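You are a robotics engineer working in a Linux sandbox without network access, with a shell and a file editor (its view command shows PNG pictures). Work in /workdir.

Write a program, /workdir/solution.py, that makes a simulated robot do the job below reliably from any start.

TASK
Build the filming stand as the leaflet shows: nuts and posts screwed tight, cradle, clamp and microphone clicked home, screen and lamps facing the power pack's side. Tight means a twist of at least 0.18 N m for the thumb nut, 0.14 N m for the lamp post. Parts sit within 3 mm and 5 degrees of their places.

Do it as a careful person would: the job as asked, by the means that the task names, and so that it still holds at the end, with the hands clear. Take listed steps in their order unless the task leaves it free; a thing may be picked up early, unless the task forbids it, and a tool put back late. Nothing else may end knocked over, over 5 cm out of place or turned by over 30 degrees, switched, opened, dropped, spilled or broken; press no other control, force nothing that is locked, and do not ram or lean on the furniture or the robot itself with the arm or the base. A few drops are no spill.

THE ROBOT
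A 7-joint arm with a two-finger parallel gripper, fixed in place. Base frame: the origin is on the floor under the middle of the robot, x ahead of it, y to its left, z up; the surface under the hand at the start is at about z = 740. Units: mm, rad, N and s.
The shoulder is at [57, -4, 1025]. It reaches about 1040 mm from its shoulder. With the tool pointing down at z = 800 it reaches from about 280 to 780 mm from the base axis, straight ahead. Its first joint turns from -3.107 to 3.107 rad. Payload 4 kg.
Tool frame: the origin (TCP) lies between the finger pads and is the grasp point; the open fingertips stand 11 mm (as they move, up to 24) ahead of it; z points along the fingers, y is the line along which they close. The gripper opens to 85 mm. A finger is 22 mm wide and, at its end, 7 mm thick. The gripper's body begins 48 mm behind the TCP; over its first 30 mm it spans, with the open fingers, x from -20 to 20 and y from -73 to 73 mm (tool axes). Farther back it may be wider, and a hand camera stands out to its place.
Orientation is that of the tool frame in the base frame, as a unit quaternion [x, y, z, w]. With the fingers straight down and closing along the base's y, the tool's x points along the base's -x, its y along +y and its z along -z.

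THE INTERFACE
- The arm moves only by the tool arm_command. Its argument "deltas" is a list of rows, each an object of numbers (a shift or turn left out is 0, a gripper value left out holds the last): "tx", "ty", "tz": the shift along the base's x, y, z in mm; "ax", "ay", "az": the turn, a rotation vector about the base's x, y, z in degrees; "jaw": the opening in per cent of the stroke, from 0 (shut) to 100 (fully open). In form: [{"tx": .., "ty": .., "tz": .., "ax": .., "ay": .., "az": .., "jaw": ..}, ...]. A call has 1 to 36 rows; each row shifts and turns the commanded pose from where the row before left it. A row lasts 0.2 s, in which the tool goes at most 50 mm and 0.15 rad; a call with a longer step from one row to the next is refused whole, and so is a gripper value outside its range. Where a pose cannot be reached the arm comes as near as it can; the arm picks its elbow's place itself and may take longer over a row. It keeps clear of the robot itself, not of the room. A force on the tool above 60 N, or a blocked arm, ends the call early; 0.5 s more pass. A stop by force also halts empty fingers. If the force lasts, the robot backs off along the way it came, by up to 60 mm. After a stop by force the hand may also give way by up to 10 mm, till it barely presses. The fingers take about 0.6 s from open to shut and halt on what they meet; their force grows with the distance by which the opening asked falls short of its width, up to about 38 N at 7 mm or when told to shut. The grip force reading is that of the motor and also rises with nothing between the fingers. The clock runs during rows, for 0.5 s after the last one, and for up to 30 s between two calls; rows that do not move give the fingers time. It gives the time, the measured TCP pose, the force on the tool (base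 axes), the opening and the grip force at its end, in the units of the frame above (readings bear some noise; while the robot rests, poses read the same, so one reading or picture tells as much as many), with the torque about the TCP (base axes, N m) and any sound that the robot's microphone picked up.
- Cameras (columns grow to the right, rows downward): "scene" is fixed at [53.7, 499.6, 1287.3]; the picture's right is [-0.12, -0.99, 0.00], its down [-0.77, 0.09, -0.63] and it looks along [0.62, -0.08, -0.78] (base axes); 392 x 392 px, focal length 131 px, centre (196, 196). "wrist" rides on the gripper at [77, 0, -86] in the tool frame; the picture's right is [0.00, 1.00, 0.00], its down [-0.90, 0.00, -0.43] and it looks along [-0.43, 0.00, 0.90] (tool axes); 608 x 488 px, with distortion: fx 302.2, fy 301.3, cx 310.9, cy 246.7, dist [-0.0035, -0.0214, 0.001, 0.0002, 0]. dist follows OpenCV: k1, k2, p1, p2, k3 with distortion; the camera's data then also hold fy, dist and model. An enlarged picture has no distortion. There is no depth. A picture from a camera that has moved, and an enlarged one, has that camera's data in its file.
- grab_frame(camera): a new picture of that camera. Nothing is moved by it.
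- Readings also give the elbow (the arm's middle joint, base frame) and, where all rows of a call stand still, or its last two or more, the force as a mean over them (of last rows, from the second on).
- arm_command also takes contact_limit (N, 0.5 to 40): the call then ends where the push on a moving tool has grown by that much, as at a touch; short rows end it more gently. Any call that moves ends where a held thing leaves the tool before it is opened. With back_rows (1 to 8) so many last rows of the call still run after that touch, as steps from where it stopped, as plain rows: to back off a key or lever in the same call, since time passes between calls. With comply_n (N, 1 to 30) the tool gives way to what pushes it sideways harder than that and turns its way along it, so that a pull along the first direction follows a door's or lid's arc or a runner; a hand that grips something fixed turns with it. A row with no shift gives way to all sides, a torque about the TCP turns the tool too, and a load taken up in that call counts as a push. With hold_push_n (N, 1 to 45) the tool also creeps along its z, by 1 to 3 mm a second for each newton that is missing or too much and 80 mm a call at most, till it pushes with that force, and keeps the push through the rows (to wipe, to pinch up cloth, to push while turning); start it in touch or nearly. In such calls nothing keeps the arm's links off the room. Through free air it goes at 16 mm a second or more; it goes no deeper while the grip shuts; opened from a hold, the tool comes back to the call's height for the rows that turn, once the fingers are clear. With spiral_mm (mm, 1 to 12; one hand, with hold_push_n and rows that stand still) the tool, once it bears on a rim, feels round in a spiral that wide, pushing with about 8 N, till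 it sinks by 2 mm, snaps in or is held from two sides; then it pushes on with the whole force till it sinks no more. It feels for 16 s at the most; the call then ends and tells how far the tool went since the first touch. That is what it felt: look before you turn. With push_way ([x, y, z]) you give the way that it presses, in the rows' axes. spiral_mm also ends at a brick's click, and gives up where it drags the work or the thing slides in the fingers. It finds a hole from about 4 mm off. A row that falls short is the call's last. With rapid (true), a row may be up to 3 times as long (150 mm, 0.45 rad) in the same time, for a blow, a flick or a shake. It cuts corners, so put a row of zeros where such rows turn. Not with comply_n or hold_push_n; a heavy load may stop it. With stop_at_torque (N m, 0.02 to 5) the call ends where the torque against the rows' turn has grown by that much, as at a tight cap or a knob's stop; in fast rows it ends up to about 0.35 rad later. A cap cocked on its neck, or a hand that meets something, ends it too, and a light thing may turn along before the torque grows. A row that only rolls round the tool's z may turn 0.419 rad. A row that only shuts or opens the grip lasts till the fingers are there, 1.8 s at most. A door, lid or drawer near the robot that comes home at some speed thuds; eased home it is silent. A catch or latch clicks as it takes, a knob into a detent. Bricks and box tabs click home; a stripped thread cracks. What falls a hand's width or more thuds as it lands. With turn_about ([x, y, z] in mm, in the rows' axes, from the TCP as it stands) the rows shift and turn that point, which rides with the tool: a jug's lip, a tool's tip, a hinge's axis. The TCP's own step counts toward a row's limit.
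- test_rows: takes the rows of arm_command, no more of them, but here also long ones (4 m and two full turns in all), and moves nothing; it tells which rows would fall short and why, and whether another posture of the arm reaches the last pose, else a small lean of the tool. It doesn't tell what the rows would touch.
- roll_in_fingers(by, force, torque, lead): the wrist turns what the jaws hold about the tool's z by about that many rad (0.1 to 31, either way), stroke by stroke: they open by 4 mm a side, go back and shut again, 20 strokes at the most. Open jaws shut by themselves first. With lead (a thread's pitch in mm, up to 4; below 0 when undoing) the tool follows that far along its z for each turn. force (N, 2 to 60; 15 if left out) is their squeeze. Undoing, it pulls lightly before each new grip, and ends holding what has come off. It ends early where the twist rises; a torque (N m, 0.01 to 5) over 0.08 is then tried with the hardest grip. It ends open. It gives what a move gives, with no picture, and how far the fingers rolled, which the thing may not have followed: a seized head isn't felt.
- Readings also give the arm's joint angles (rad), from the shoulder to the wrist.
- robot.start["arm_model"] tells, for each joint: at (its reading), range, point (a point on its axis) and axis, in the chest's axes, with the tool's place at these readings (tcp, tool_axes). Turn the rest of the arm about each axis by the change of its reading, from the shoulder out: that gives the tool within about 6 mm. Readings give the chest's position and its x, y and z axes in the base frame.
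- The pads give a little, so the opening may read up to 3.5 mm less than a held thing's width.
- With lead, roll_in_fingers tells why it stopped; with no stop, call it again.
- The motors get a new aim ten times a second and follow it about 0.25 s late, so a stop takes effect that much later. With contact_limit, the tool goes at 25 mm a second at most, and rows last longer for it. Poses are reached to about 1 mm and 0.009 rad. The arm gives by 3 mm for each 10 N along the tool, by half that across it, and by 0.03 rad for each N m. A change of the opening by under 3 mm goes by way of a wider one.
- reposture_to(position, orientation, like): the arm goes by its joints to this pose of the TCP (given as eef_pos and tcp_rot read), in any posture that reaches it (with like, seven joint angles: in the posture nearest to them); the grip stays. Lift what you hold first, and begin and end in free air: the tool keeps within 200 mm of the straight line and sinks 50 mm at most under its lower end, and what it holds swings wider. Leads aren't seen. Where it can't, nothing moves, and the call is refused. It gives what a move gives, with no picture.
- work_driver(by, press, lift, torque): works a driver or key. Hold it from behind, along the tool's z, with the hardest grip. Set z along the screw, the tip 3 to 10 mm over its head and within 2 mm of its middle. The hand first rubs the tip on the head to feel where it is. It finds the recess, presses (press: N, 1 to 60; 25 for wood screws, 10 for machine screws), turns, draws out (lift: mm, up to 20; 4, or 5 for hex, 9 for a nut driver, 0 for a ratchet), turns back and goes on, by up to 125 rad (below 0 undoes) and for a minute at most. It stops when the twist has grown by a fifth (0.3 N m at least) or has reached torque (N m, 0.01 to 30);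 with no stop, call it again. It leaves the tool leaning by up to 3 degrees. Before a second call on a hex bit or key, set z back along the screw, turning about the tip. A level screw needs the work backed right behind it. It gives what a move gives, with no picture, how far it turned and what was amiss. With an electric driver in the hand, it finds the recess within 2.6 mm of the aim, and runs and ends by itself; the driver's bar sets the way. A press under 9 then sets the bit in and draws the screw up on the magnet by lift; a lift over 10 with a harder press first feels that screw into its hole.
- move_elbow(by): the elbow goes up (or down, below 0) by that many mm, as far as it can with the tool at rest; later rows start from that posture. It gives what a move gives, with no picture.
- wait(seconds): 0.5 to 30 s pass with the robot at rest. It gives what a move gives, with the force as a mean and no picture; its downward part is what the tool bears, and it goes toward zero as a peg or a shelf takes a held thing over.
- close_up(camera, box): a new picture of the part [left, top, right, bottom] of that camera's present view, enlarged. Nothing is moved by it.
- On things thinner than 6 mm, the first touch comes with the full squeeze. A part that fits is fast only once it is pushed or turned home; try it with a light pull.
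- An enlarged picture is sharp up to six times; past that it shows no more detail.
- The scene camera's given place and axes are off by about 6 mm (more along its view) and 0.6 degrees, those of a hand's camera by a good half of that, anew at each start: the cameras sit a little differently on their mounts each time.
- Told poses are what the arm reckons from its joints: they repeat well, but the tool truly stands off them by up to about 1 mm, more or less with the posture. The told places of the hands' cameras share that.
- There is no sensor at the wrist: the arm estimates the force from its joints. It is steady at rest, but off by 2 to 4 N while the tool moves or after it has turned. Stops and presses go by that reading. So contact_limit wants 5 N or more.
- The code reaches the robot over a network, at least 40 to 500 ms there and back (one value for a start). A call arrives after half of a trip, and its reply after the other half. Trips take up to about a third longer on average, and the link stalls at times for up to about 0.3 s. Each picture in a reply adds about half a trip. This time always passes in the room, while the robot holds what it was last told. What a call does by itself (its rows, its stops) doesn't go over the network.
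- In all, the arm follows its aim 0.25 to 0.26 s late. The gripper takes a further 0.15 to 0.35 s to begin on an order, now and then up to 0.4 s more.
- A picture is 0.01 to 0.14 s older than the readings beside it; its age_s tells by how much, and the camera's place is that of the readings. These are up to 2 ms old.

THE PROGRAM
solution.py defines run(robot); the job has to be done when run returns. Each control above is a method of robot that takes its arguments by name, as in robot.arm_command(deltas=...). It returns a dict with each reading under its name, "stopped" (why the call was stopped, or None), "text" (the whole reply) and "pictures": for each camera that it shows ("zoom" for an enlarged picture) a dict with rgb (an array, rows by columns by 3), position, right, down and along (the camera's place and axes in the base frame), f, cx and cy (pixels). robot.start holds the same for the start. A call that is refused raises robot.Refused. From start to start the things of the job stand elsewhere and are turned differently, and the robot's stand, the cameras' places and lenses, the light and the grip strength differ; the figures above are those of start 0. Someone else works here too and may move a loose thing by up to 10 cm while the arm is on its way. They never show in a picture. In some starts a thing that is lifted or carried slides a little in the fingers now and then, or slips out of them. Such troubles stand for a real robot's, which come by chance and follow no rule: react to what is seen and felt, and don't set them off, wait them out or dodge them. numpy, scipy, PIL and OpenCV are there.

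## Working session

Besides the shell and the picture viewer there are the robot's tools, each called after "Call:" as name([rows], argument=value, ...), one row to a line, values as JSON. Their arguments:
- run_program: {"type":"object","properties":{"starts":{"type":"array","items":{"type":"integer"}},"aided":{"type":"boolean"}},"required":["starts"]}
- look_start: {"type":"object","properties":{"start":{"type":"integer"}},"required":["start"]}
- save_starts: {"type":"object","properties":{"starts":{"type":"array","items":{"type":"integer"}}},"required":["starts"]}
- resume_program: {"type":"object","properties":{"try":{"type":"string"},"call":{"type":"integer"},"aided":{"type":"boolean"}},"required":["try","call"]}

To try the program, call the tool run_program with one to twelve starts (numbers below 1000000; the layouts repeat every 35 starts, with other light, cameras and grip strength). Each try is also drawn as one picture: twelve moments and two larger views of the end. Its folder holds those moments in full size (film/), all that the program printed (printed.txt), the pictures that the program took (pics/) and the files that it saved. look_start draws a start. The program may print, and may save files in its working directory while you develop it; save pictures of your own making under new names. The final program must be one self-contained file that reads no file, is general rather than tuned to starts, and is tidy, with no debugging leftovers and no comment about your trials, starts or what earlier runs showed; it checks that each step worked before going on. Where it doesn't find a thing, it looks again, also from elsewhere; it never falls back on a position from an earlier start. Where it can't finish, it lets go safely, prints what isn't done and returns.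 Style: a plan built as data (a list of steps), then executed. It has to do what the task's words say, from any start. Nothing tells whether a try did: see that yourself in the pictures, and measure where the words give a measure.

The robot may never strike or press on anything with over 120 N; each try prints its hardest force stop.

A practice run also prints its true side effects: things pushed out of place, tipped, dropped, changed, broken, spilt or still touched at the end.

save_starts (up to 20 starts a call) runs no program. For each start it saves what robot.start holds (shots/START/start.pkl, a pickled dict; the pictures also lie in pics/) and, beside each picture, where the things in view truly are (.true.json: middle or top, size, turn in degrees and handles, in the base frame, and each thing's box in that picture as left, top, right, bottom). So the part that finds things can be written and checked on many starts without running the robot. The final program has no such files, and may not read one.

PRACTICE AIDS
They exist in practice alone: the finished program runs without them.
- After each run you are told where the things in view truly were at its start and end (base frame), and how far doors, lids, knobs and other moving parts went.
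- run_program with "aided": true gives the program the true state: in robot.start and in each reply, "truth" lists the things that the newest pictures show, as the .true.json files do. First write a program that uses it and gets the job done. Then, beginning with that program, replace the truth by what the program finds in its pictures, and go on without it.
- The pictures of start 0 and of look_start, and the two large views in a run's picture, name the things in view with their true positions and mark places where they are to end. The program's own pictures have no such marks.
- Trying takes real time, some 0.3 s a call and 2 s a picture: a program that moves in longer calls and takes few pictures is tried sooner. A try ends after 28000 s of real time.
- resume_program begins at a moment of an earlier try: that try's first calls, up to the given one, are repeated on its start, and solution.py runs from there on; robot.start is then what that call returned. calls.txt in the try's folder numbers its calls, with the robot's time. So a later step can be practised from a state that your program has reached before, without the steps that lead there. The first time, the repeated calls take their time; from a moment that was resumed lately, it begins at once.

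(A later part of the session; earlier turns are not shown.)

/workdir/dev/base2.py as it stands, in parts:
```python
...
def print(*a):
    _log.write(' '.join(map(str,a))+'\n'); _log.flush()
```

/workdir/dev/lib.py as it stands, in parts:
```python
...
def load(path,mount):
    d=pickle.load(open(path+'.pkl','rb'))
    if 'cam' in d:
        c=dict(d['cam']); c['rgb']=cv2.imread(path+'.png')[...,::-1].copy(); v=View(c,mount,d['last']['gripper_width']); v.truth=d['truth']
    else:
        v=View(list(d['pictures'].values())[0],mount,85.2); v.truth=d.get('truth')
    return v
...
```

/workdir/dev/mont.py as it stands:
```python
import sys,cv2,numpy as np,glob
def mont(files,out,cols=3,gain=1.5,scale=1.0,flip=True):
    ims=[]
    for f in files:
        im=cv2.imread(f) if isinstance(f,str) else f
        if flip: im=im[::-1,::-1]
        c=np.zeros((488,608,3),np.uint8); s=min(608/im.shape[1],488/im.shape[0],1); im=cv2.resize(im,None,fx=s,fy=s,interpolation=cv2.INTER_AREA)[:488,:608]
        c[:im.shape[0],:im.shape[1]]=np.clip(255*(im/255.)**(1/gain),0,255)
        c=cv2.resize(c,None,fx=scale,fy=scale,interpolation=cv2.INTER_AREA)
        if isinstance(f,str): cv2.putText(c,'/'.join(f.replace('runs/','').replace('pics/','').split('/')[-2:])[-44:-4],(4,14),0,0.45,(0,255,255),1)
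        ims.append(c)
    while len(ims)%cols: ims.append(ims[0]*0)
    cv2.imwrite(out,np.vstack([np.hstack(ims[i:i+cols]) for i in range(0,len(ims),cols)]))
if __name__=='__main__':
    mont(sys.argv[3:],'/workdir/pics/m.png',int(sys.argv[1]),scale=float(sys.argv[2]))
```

View /workdir/pics/leaf.png

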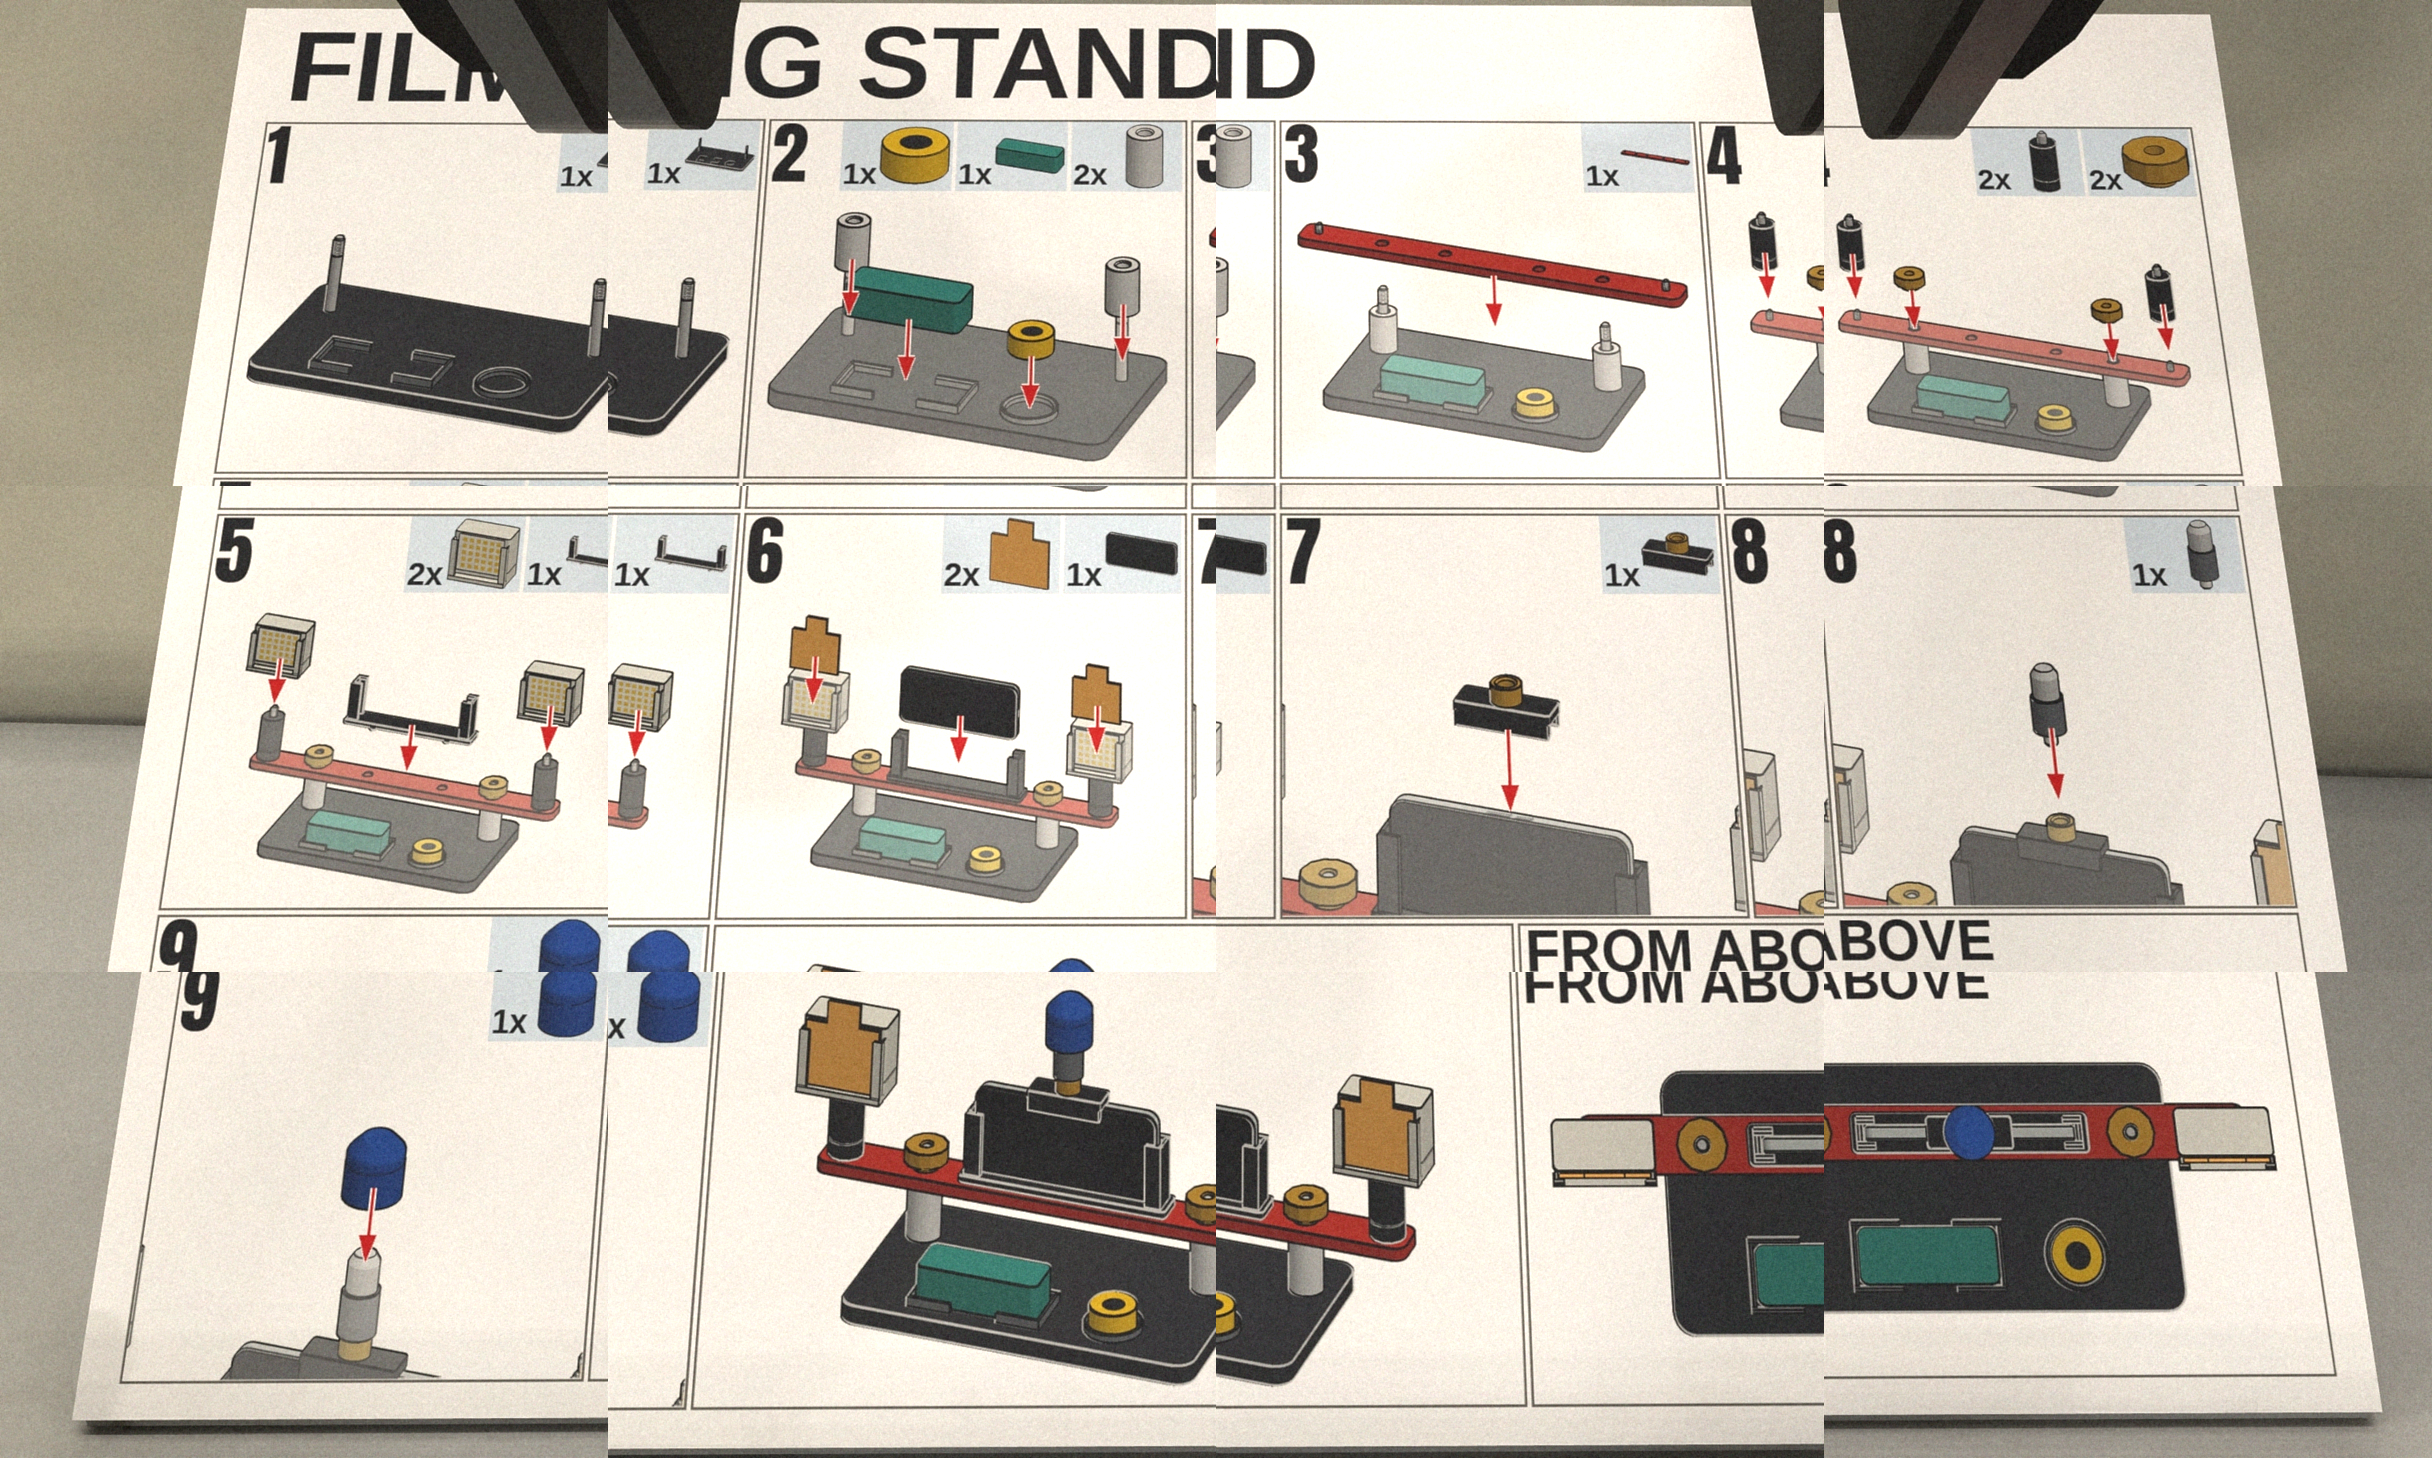

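```bash
cd /workdir && cat ls_truth.py; ls runs/006_start0 | head -70 | tr '\n' ' '; python3 - <<'E'
import json,glob
for f in glob.glob('shots/0/pics/*.true.json'):
    print(f)
    d=json.load(open(f))
    for t in (d if isinstance(d,list) else d['things']): print(t)
E
```

```text
import json,pickle,sys
for s in range(40):
    st=pickle.load(open(f'shots/{s}/start.pkl','rb'))
    t=json.load(open(f'shots/{s}/pics/000_scene.true.json'))['things']
    print(s,st['eef_pos'],st['pictures']['scene']['position'],st['pictures']['scene']['f'],st['pictures']['wrist']['f'],st['chest position'],len(t))
    if s<6 or s==35:
      for x in sorted(t,key=lambda x:x['name']): print('   ',{k:v for k,v in x.items() if k!='box'})
bar_0.pkl bar_0_zoom.png bar_1.pkl bar_1_zoom.png bar_2.pkl bar_2_zoom.png calls.txt clamp_0.pkl clamp_0_zoom.png clamp_1.pkl clamp_1_zoom.png clamp_2.pkl clamp_2_zoom.png cradle_0.pkl cradle_0_zoom.png cradle_1.pkl cradle_1_zoom.png cradle_2.pkl cradle_2_zoom.png film film.png filter_0.pkl filter_0_zoom.png filter_1.pkl filter_1_zoom.png filter_2.pkl filter_2_zoom.png foam_0.pkl foam_0_zoom.png foam_1.pkl foam_1_zoom.png foam_2.pkl foam_2_zoom.png foot_0.pkl foot_0_zoom.png foot_1.pkl foot_1_zoom.png foot_2.pkl foot_2_zoom.png lamp_0.pkl lamp_0_zoom.png lamp_1.pkl lamp_1_zoom.png lamp_2.pkl lamp_2_zoom.png lampb_0.pkl lampb_0_zoom.png lampb_1.pkl lampb_1_zoom.png lampb_2.pkl lampb_2_zoom.png mic_0.pkl mic_0_zoom.png mic_1.pkl mic_1_zoom.png mic_2.pkl mic_2_zoom.png nut_0.pkl nut_0_zoom.png nut_1.pkl nut_1_zoom.png nut_2.pkl nut_2_zoom.png pack_0.pkl pack_0_zoom.png pack_1.pkl pack_1_zoom.png pack_2.pkl pack_2_zoom.png phone_0.pkl shots/0/pics/000_wrist.true.json
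{'name': 'cross bar', 'centre': [524.0, 435.0, 759.0], 'size': [326.0, 30.0, 17.0], 'yaw': -41.0, 'tilt': 0, 'foot_top_z': [751.0, 768.0], 'box': [445, 150, 640, 309]}
{'name': 'spacer tube', 'centre': [457.0, 166.0, 757.0], 'size': [22.0, 22.0, 35.0], 'yaw': 136.0, 'tilt': 0, 'foot_top_z': [740.0, 775.0], 'box': [353, 183, 373, 206]}
{'name': 'video lamp', 'centre': [542.0, 85.0, 764.0], 'size': [56.0, 34.0, 48.0], 'yaw': -22.0, 'tilt': 0, 'foot_top_z': [740.0, 788.0], 'box': [287, 224, 322, 276]}
{'name': 'warm filter', 'centre': [659.0, 169.0, 775.0], 'size': [50.0, 2.0, 58.0], 'yaw': -28.0, 'tilt': 0, 'foot_top_z': [746.0, 804.0], 'box': [347, 300, 366, 335]}
{'name': 'spacer tube', 'centre': [82.0, 452.0, 757.0], 'size': [22.0, 22.0, 35.0], 'yaw': -16.0, 'tilt': 0, 'foot_top_z': [740.0, 775.0]}
{'name': 'video lamp', 'centre': [458.0, 65.0, 764.0], 'size': [56.0, 34.0, 48.0], 'yaw': 44.0, 'tilt': 0, 'foot_top_z': [740.0, 788.0], 'box': [265, 170, 312, 221]}
{'name': 'warm filter', 'centre': [733.0, 129.0, 775.0], 'size': [50.0, 2.0, 58.0], 'yaw': -28.0, 'tilt': 0, 'foot_top_z': [746.0, 804.0], 'box': [322, 335, 338, 369]}
{'name': 'filming phone', 'centre': [285.0, 644.0, 774.0], 'size': [122.0, 8.0, 57.0], 'yaw': -51.0, 'tilt': 0, 'foot_top_z': [746.0, 803.0]}
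{'name': 'foam windscreen', 'centre': [196.0, 714.0, 755.0], 'size': [30.0, 30.0, 31.0], 'yaw': -131.0, 'tilt': 0, 'foot_top_z': [740.0, 771.0]}
{'name': 'power pack', 'centre': [658.0, 24.0, 752.0], 'size': [80.0, 30.0, 24.0], 'yaw': 169.0, 'tilt': 0, 'foot_top_z': [740.0, 764.0], 'box': [256, 284, 282, 332]}
{'name': 'shutter remote', 'centre': [412.0, 108.0, 747.0], 'size': [30.0, 30.0, 15.0], 'yaw': -109.0, 'tilt': 0, 'foot_top_z': [740.0, 755.0], 'box': [310, 148, 332, 172]}
{'name': 'thumb nut', 'centre': [259.0, 450.0, 747.0], 'size': [28.0, 28.0, 15.0], 'yaw': -47.0, 'tilt': 0, 'foot_top_z': [740.0, 755.0], 'box': [589, 24, 620, 54]}
{'name': 'lamp post', 'centre': [377.0, 203.0, 768.0], 'size': [23.0, 23.0, 56.0], 'yaw': -102.0, 'tilt': 0, 'foot_top_z': [740.0, 795.0], 'box': [385, 123, 411, 145]}
{'name': 'thumb nut', 'centre': [89.0, 516.0, 747.0], 'size': [28.0, 28.0, 15.0], 'yaw': -115.0, 'tilt': 0, 'foot_top_z': [740.0, 755.0]}
{'name': 'lamp post', 'centre': [820.0, 267.0, 768.0], 'size': [23.0, 23.0, 56.0], 'yaw': -135.0, 'tilt': 0, 'foot_top_z': [740.0, 795.0], 'box': [392, 368, 409, 398]}
{'name': 'phone cradle', 'centre': [277.0, 546.0, 771.0], 'size': [138.0, 22.0, 52.0], 'yaw': -45.0, 'tilt': 0, 'foot_top_z': [745.0, 797.0], 'box': [618, 71, 645, 107]}
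shots/0/pics/000_scene.true.json
{'name': 'cross bar', 'centre': [524.0, 435.0, 759.0], 'size': [326.0, 30.0, 17.0], 'yaw': -41.0, 'tilt': 0, 'foot_top_z': [751.0, 768.0], 'box': [176, 171, 214, 211]}
{'name': 'spacer tube', 'centre': [457.0, 166.0, 757.0], 'size': [22.0, 22.0, 35.0], 'yaw': 136.0, 'tilt': 0, 'foot_top_z': [740.0, 775.0], 'box': [247, 190, 253, 197]}
{'name': 'video lamp', 'centre': [542.0, 85.0, 764.0], 'size': [56.0, 34.0, 48.0], 'yaw': -22.0, 'tilt': 0, 'foot_top_z': [740.0, 788.0], 'box': [254, 173, 263, 187]}
{'name': 'warm filter', 'centre': [659.0, 169.0, 775.0], 'size': [50.0, 2.0, 58.0], 'yaw': -28.0, 'tilt': 0, 'foot_top_z': [746.0, 804.0]}
{'name': 'spacer tube', 'centre': [82.0, 452.0, 757.0], 'size': [22.0, 22.0, 35.0], 'yaw': -16.0, 'tilt': 0, 'foot_top_z': [740.0, 775.0], 'box': [204, 283, 212, 292]}
{'name': 'video lamp', 'centre': [458.0, 65.0, 764.0], 'size': [56.0, 34.0, 48.0], 'yaw': 44.0, 'tilt': 0, 'foot_top_z': [740.0, 788.0], 'box': [261, 184, 277, 198]}
{'name': 'warm filter', 'centre': [733.0, 129.0, 775.0], 'size': [50.0, 2.0, 58.0], 'yaw': -28.0, 'tilt': 0, 'foot_top_z': [746.0, 804.0]}
{'name': 'filming phone', 'centre': [285.0, 644.0, 774.0], 'size': [122.0, 8.0, 57.0], 'yaw': -51.0, 'tilt': 0, 'foot_top_z': [746.0, 803.0], 'box': [136, 220, 166, 246]}
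{'name': 'foam windscreen', 'centre': [196.0, 714.0, 755.0], 'size': [30.0, 30.0, 31.0], 'yaw': -131.0, 'tilt': 0, 'foot_top_z': [740.0, 771.0], 'box': [127, 256, 138, 266]}
{'name': 'power pack', 'centre': [658.0, 24.0, 752.0], 'size': [80.0, 30.0, 24.0], 'yaw': 169.0, 'tilt': 0, 'foot_top_z': [740.0, 764.0], 'box': [255, 162, 264, 173]}
{'name': 'shutter remote', 'centre': [412.0, 108.0, 747.0], 'size': [30.0, 30.0, 15.0], 'yaw': -109.0, 'tilt': 0, 'foot_top_z': [740.0, 755.0], 'box': [260, 197, 267, 203]}
{'name': 'thumb nut', 'centre': [259.0, 450.0, 747.0], 'size': [28.0, 28.0, 15.0], 'yaw': -47.0, 'tilt': 0, 'foot_top_z': [740.0, 755.0], 'box': [198, 233, 204, 240]}
{'name': 'lamp post', 'centre': [377.0, 203.0, 768.0], 'size': [23.0, 23.0, 56.0], 'yaw': -102.0, 'tilt': 0, 'foot_top_z': [740.0, 795.0], 'box': [245, 201, 253, 210]}
{'name': 'thumb nut', 'centre': [89.0, 516.0, 747.0], 'size': [28.0, 28.0, 15.0], 'yaw': -115.0, 'tilt': 0, 'foot_top_z': [740.0, 755.0], 'box': [184, 283, 192, 294]}
{'name': 'lamp post', 'centre': [820.0, 267.0, 768.0], 'size': [23.0, 23.0, 56.0], 'yaw': -135.0, 'tilt': 0, 'foot_top_z': [740.0, 795.0]}
{'name': 'phone cradle', 'centre': [277.0, 546.0, 771.0], 'size': [138.0, 22.0, 52.0], 'yaw': -45.0, 'tilt': 0, 'foot_top_z': [745.0, 797.0], 'box': [163, 218, 190, 249]}
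```

```bash
cd /workdir && python3 dev/mont.py 4 0.8 runs/007_start0/s[0-7].png
```

```text
(no output)
```

View /workdir/pics/m.png

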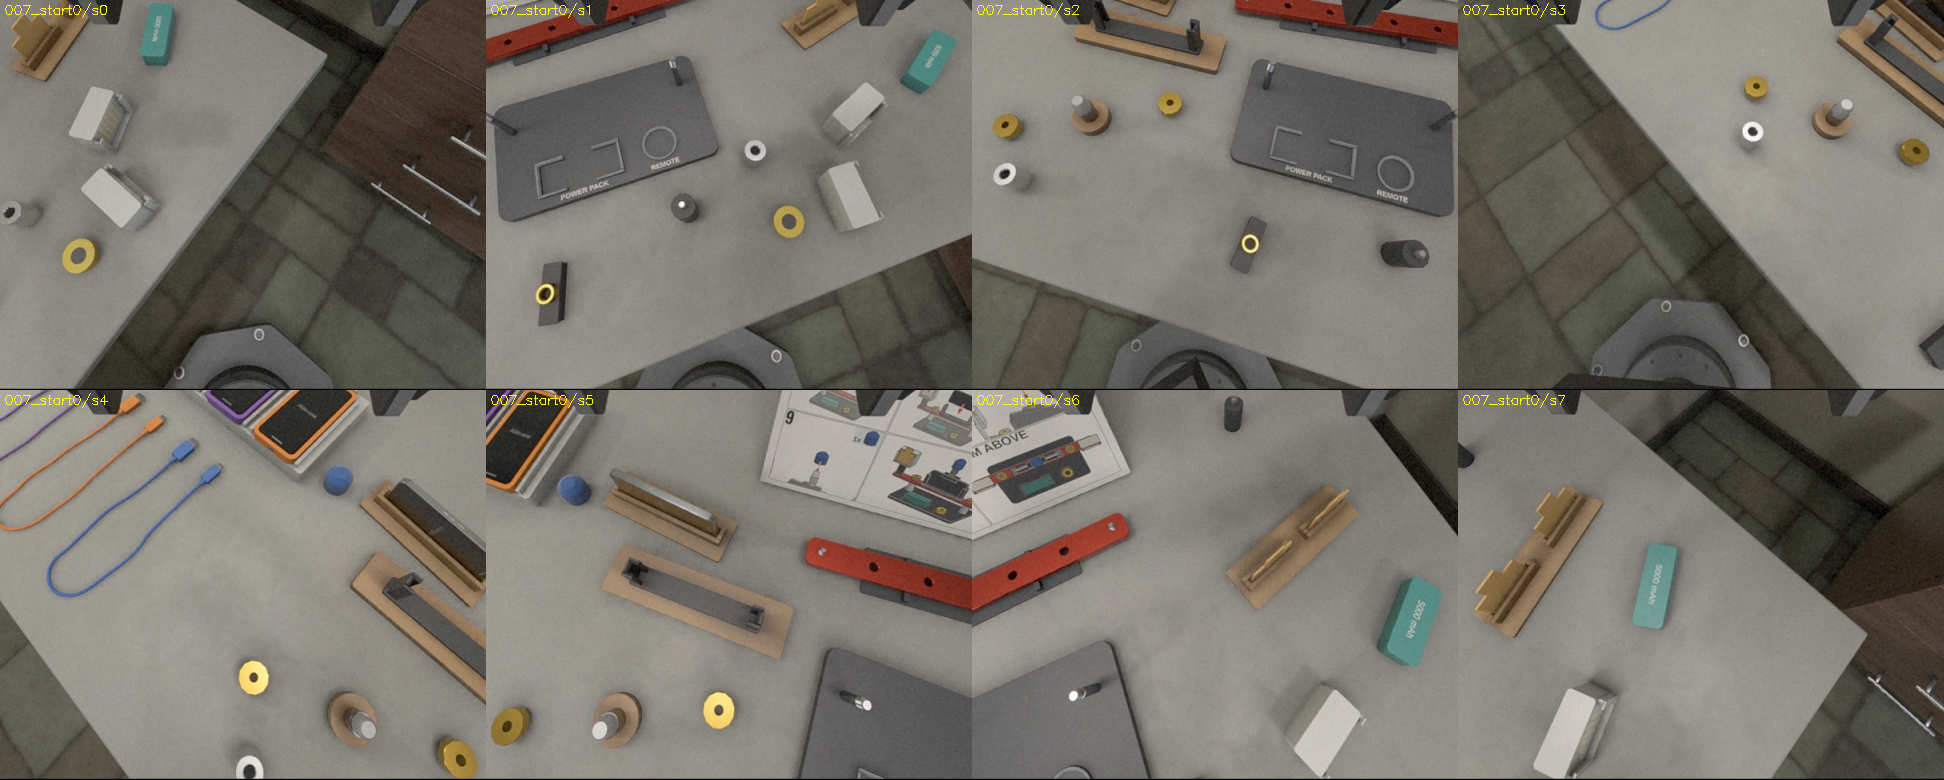

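```bash
cd /workdir && python3 dev/mont.py 3 1 runs/006_start0/{lamp,lampb,cradle,phone}_[012]_zoom.png && cp pics/m.png pics/m1.png && python3 dev/mont.py 3 1 runs/006_start0/{clamp,mic,filter,bar}_[012]_zoom.png
```

```text
(no output)
```

View /workdir/pics/m1.png

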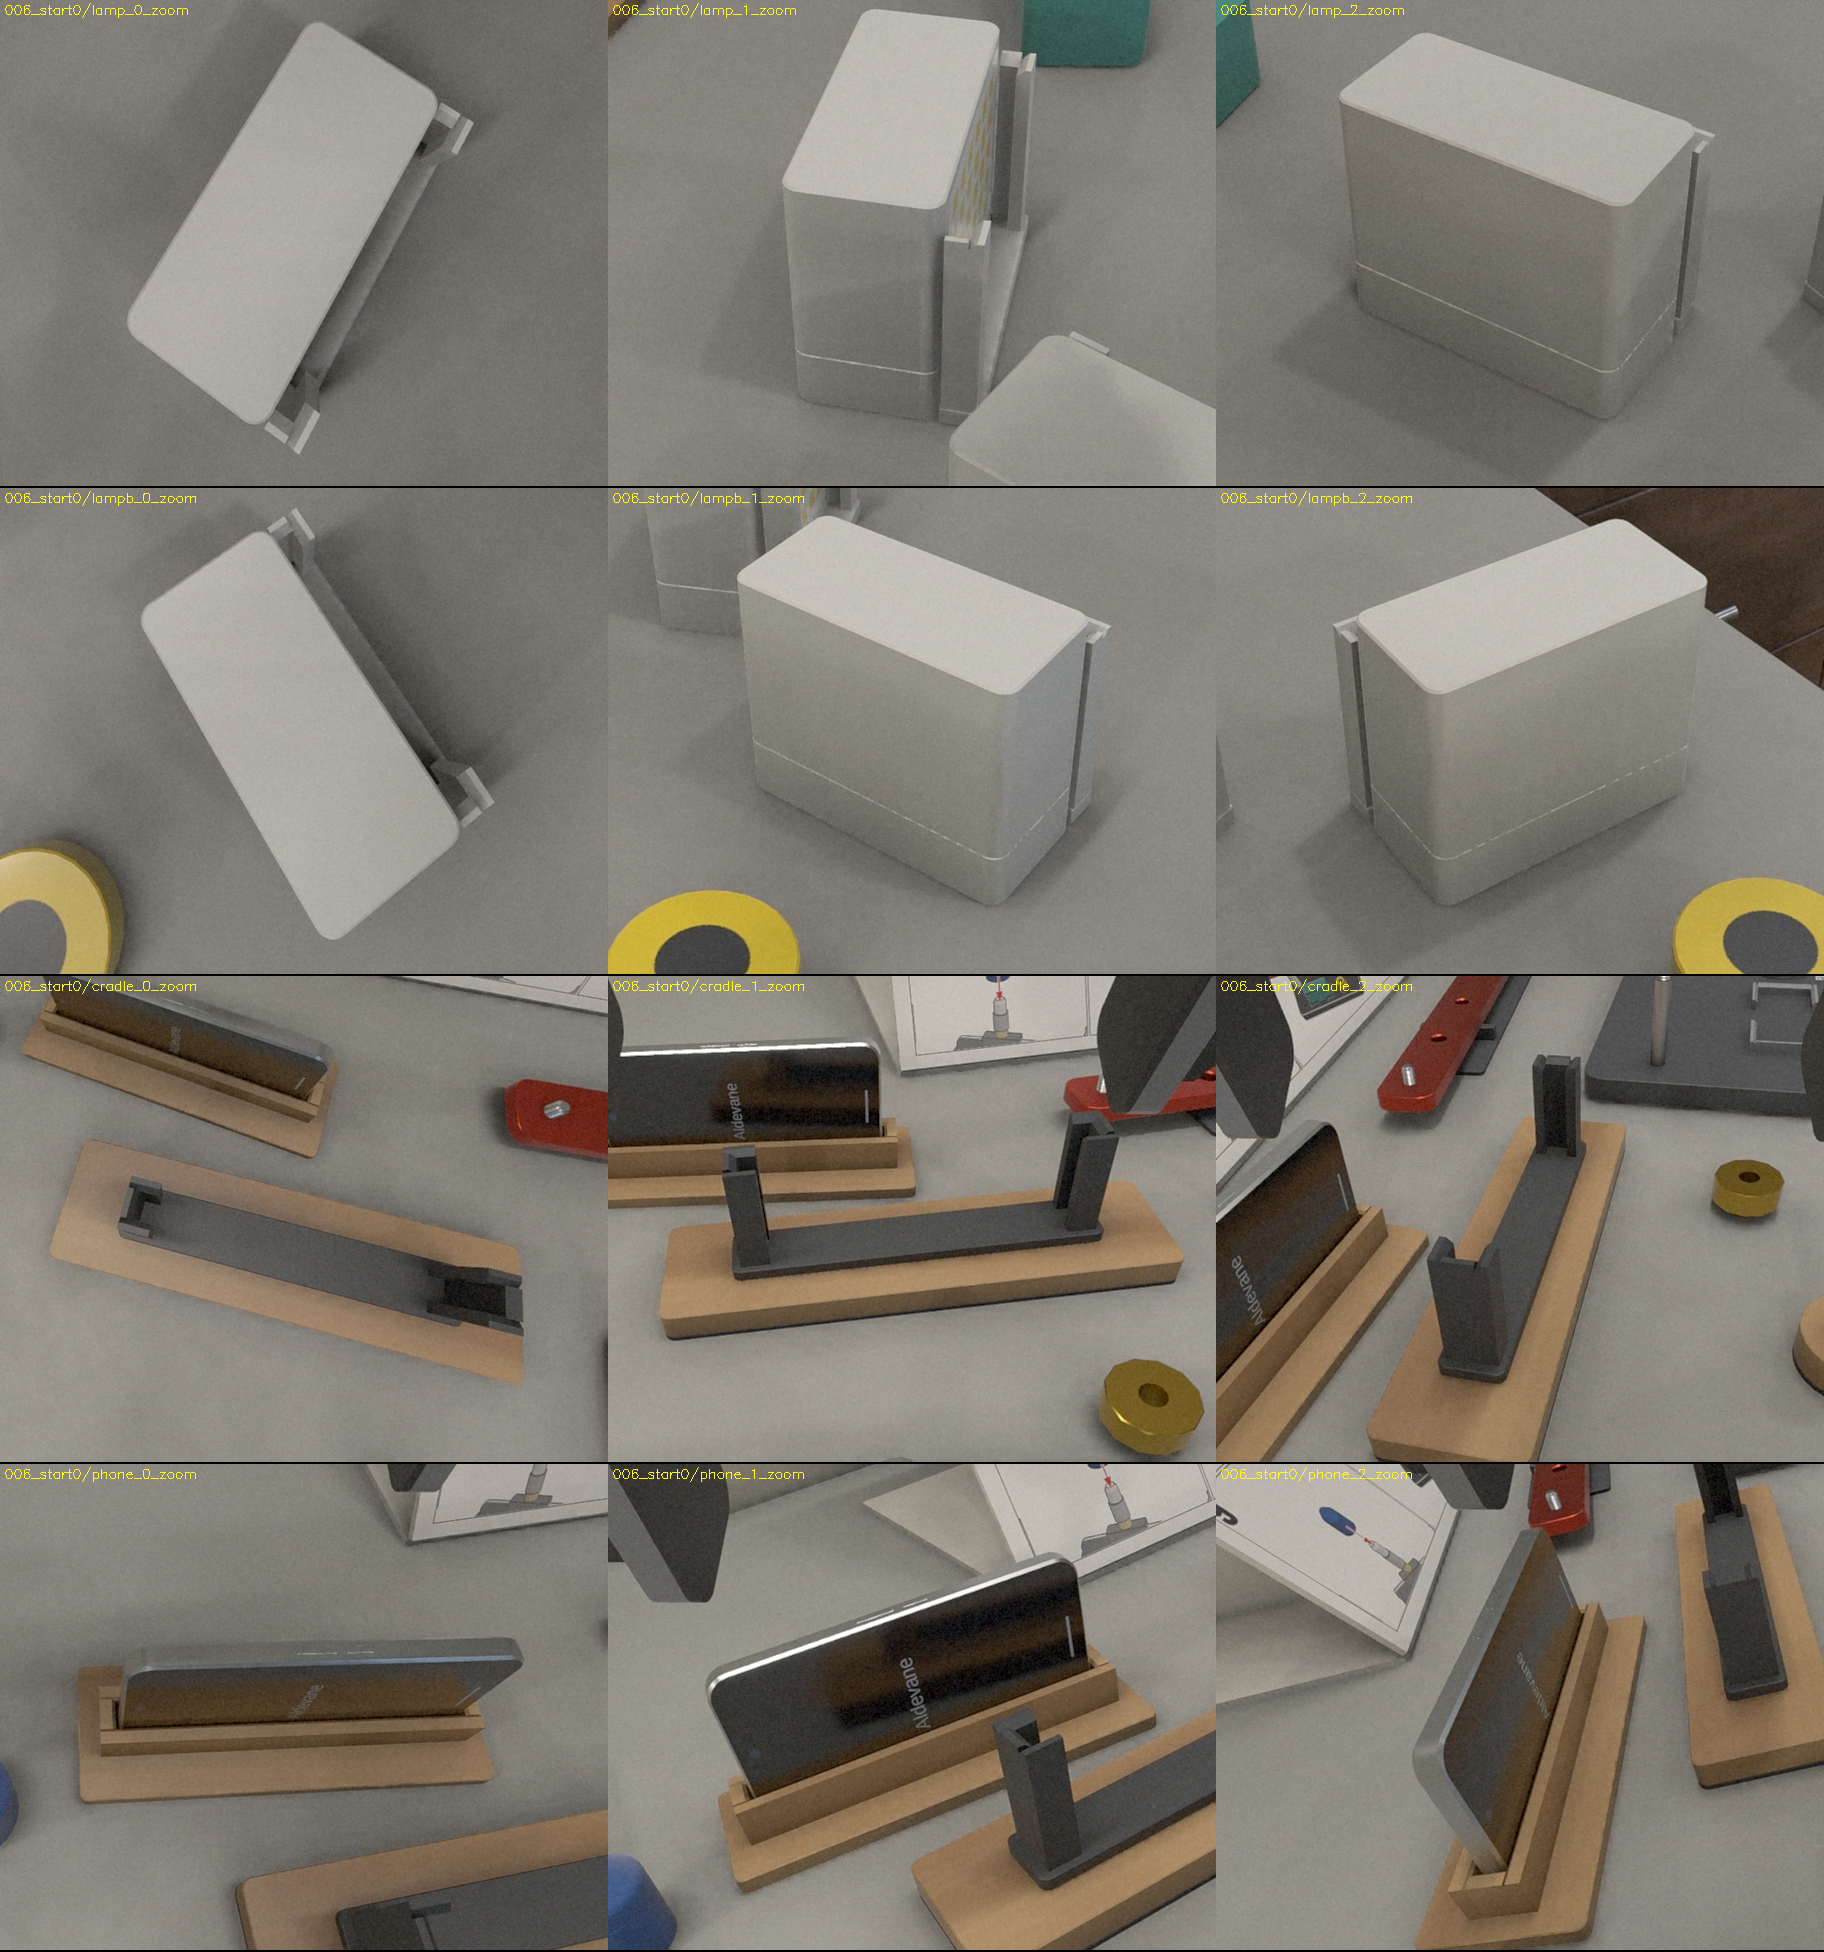

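View /workdir/pics/m.png

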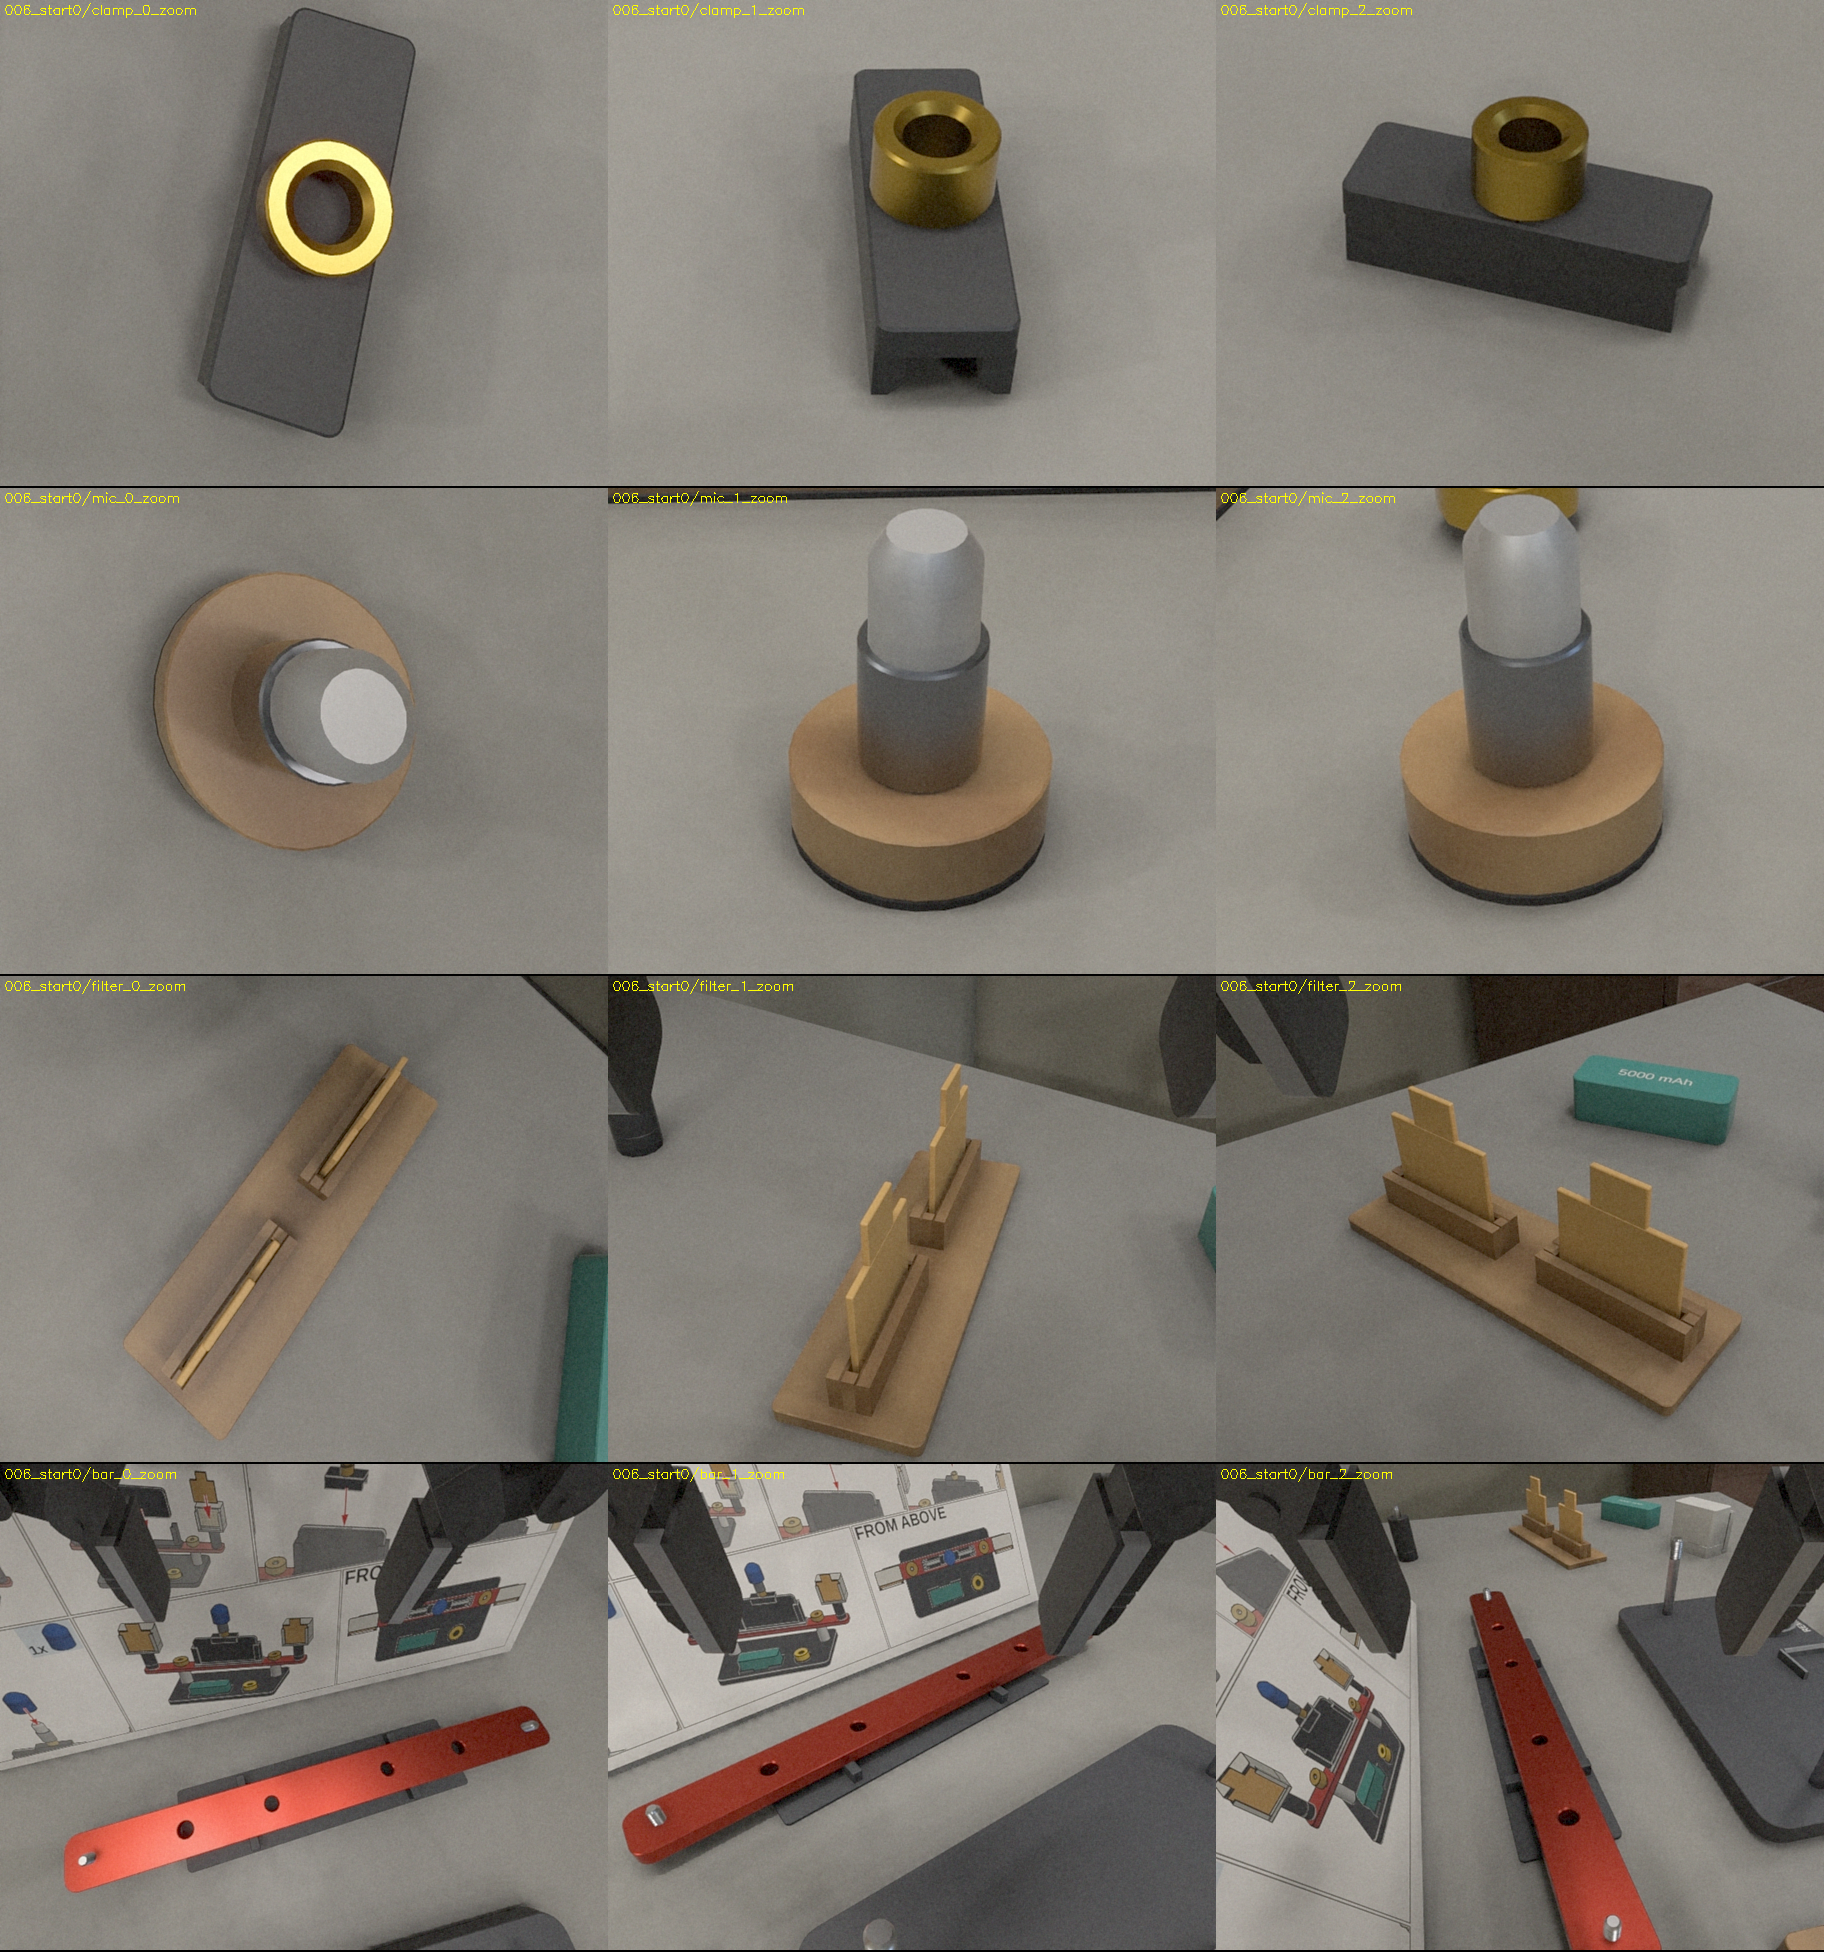

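```bash
cd /workdir && python3 dev/mont.py 6 0.55 runs/006_start0/{spacer,nut,post,remote,foam,pack}_[012]_zoom.png && python3 - <<'E'
import pickle,glob
T={}
for f in glob.glob('runs/006_start0/*.pkl')+glob.glob('runs/007_start0/*.pkl'):
    d=pickle.load(open(f,'rb'))
    for t in d.get('truth') or []:
        T[(t['name'],tuple(t.get('centre',t.get('top',[]))))]=t
for k,t in sorted(T.items()): print(k,t.get('size'),t.get('yaw'))
E
```

```text
('cross bar', (524.0, 435.0, 759.0)) [326.0, 30.0, 17.0] -41.0
('filming phone', (285.0, 644.0, 774.0)) [122.0, 8.0, 57.0] -51.0
('foam windscreen', (196.0, 714.0, 755.0)) [30.0, 30.0, 31.0] -131.0
('lamp post', (377.0, 203.0, 768.0)) [23.0, 23.0, 56.0] -102.0
('lamp post', (820.0, 267.0, 768.0)) [23.0, 23.0, 56.0] -135.0
('microphone', (175.0, 481.0, 769.0)) [19.0, 19.0, 49.0] -74.0
('phone cradle', (277.0, 546.0, 771.0)) [138.0, 22.0, 52.0] -45.0
('power pack', (658.0, 24.0, 752.0)) [80.0, 30.0, 24.0] 169.0
('shutter remote', (412.0, 108.0, 747.0)) [30.0, 30.0, 15.0] -109.0
('spacer tube', (82.0, 452.0, 757.0)) [22.0, 22.0, 35.0] -16.0
('spacer tube', (457.0, 166.0, 757.0)) [22.0, 22.0, 35.0] 136.0
('thumb nut', (89.0, 516.0, 747.0)) [28.0, 28.0, 15.0] -115.0
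('thumb nut', (259.0, 450.0, 747.0)) [28.0, 28.0, 15.0] -47.0
('top clamp', (259.0, 280.0, 751.0)) [50.0, 17.0, 23.0] 34.0
('video lamp', (458.0, 65.0, 764.0)) [56.0, 34.0, 48.0] 44.0
('video lamp', (542.0, 85.0, 764.0)) [56.0, 34.0, 48.0] -22.0
('warm filter', (659.0, 169.0, 775.0)) [50.0, 2.0, 58.0] -28.0
('warm filter', (733.0, 129.0, 775.0)) [50.0, 2.0, 58.0] -28.0
```

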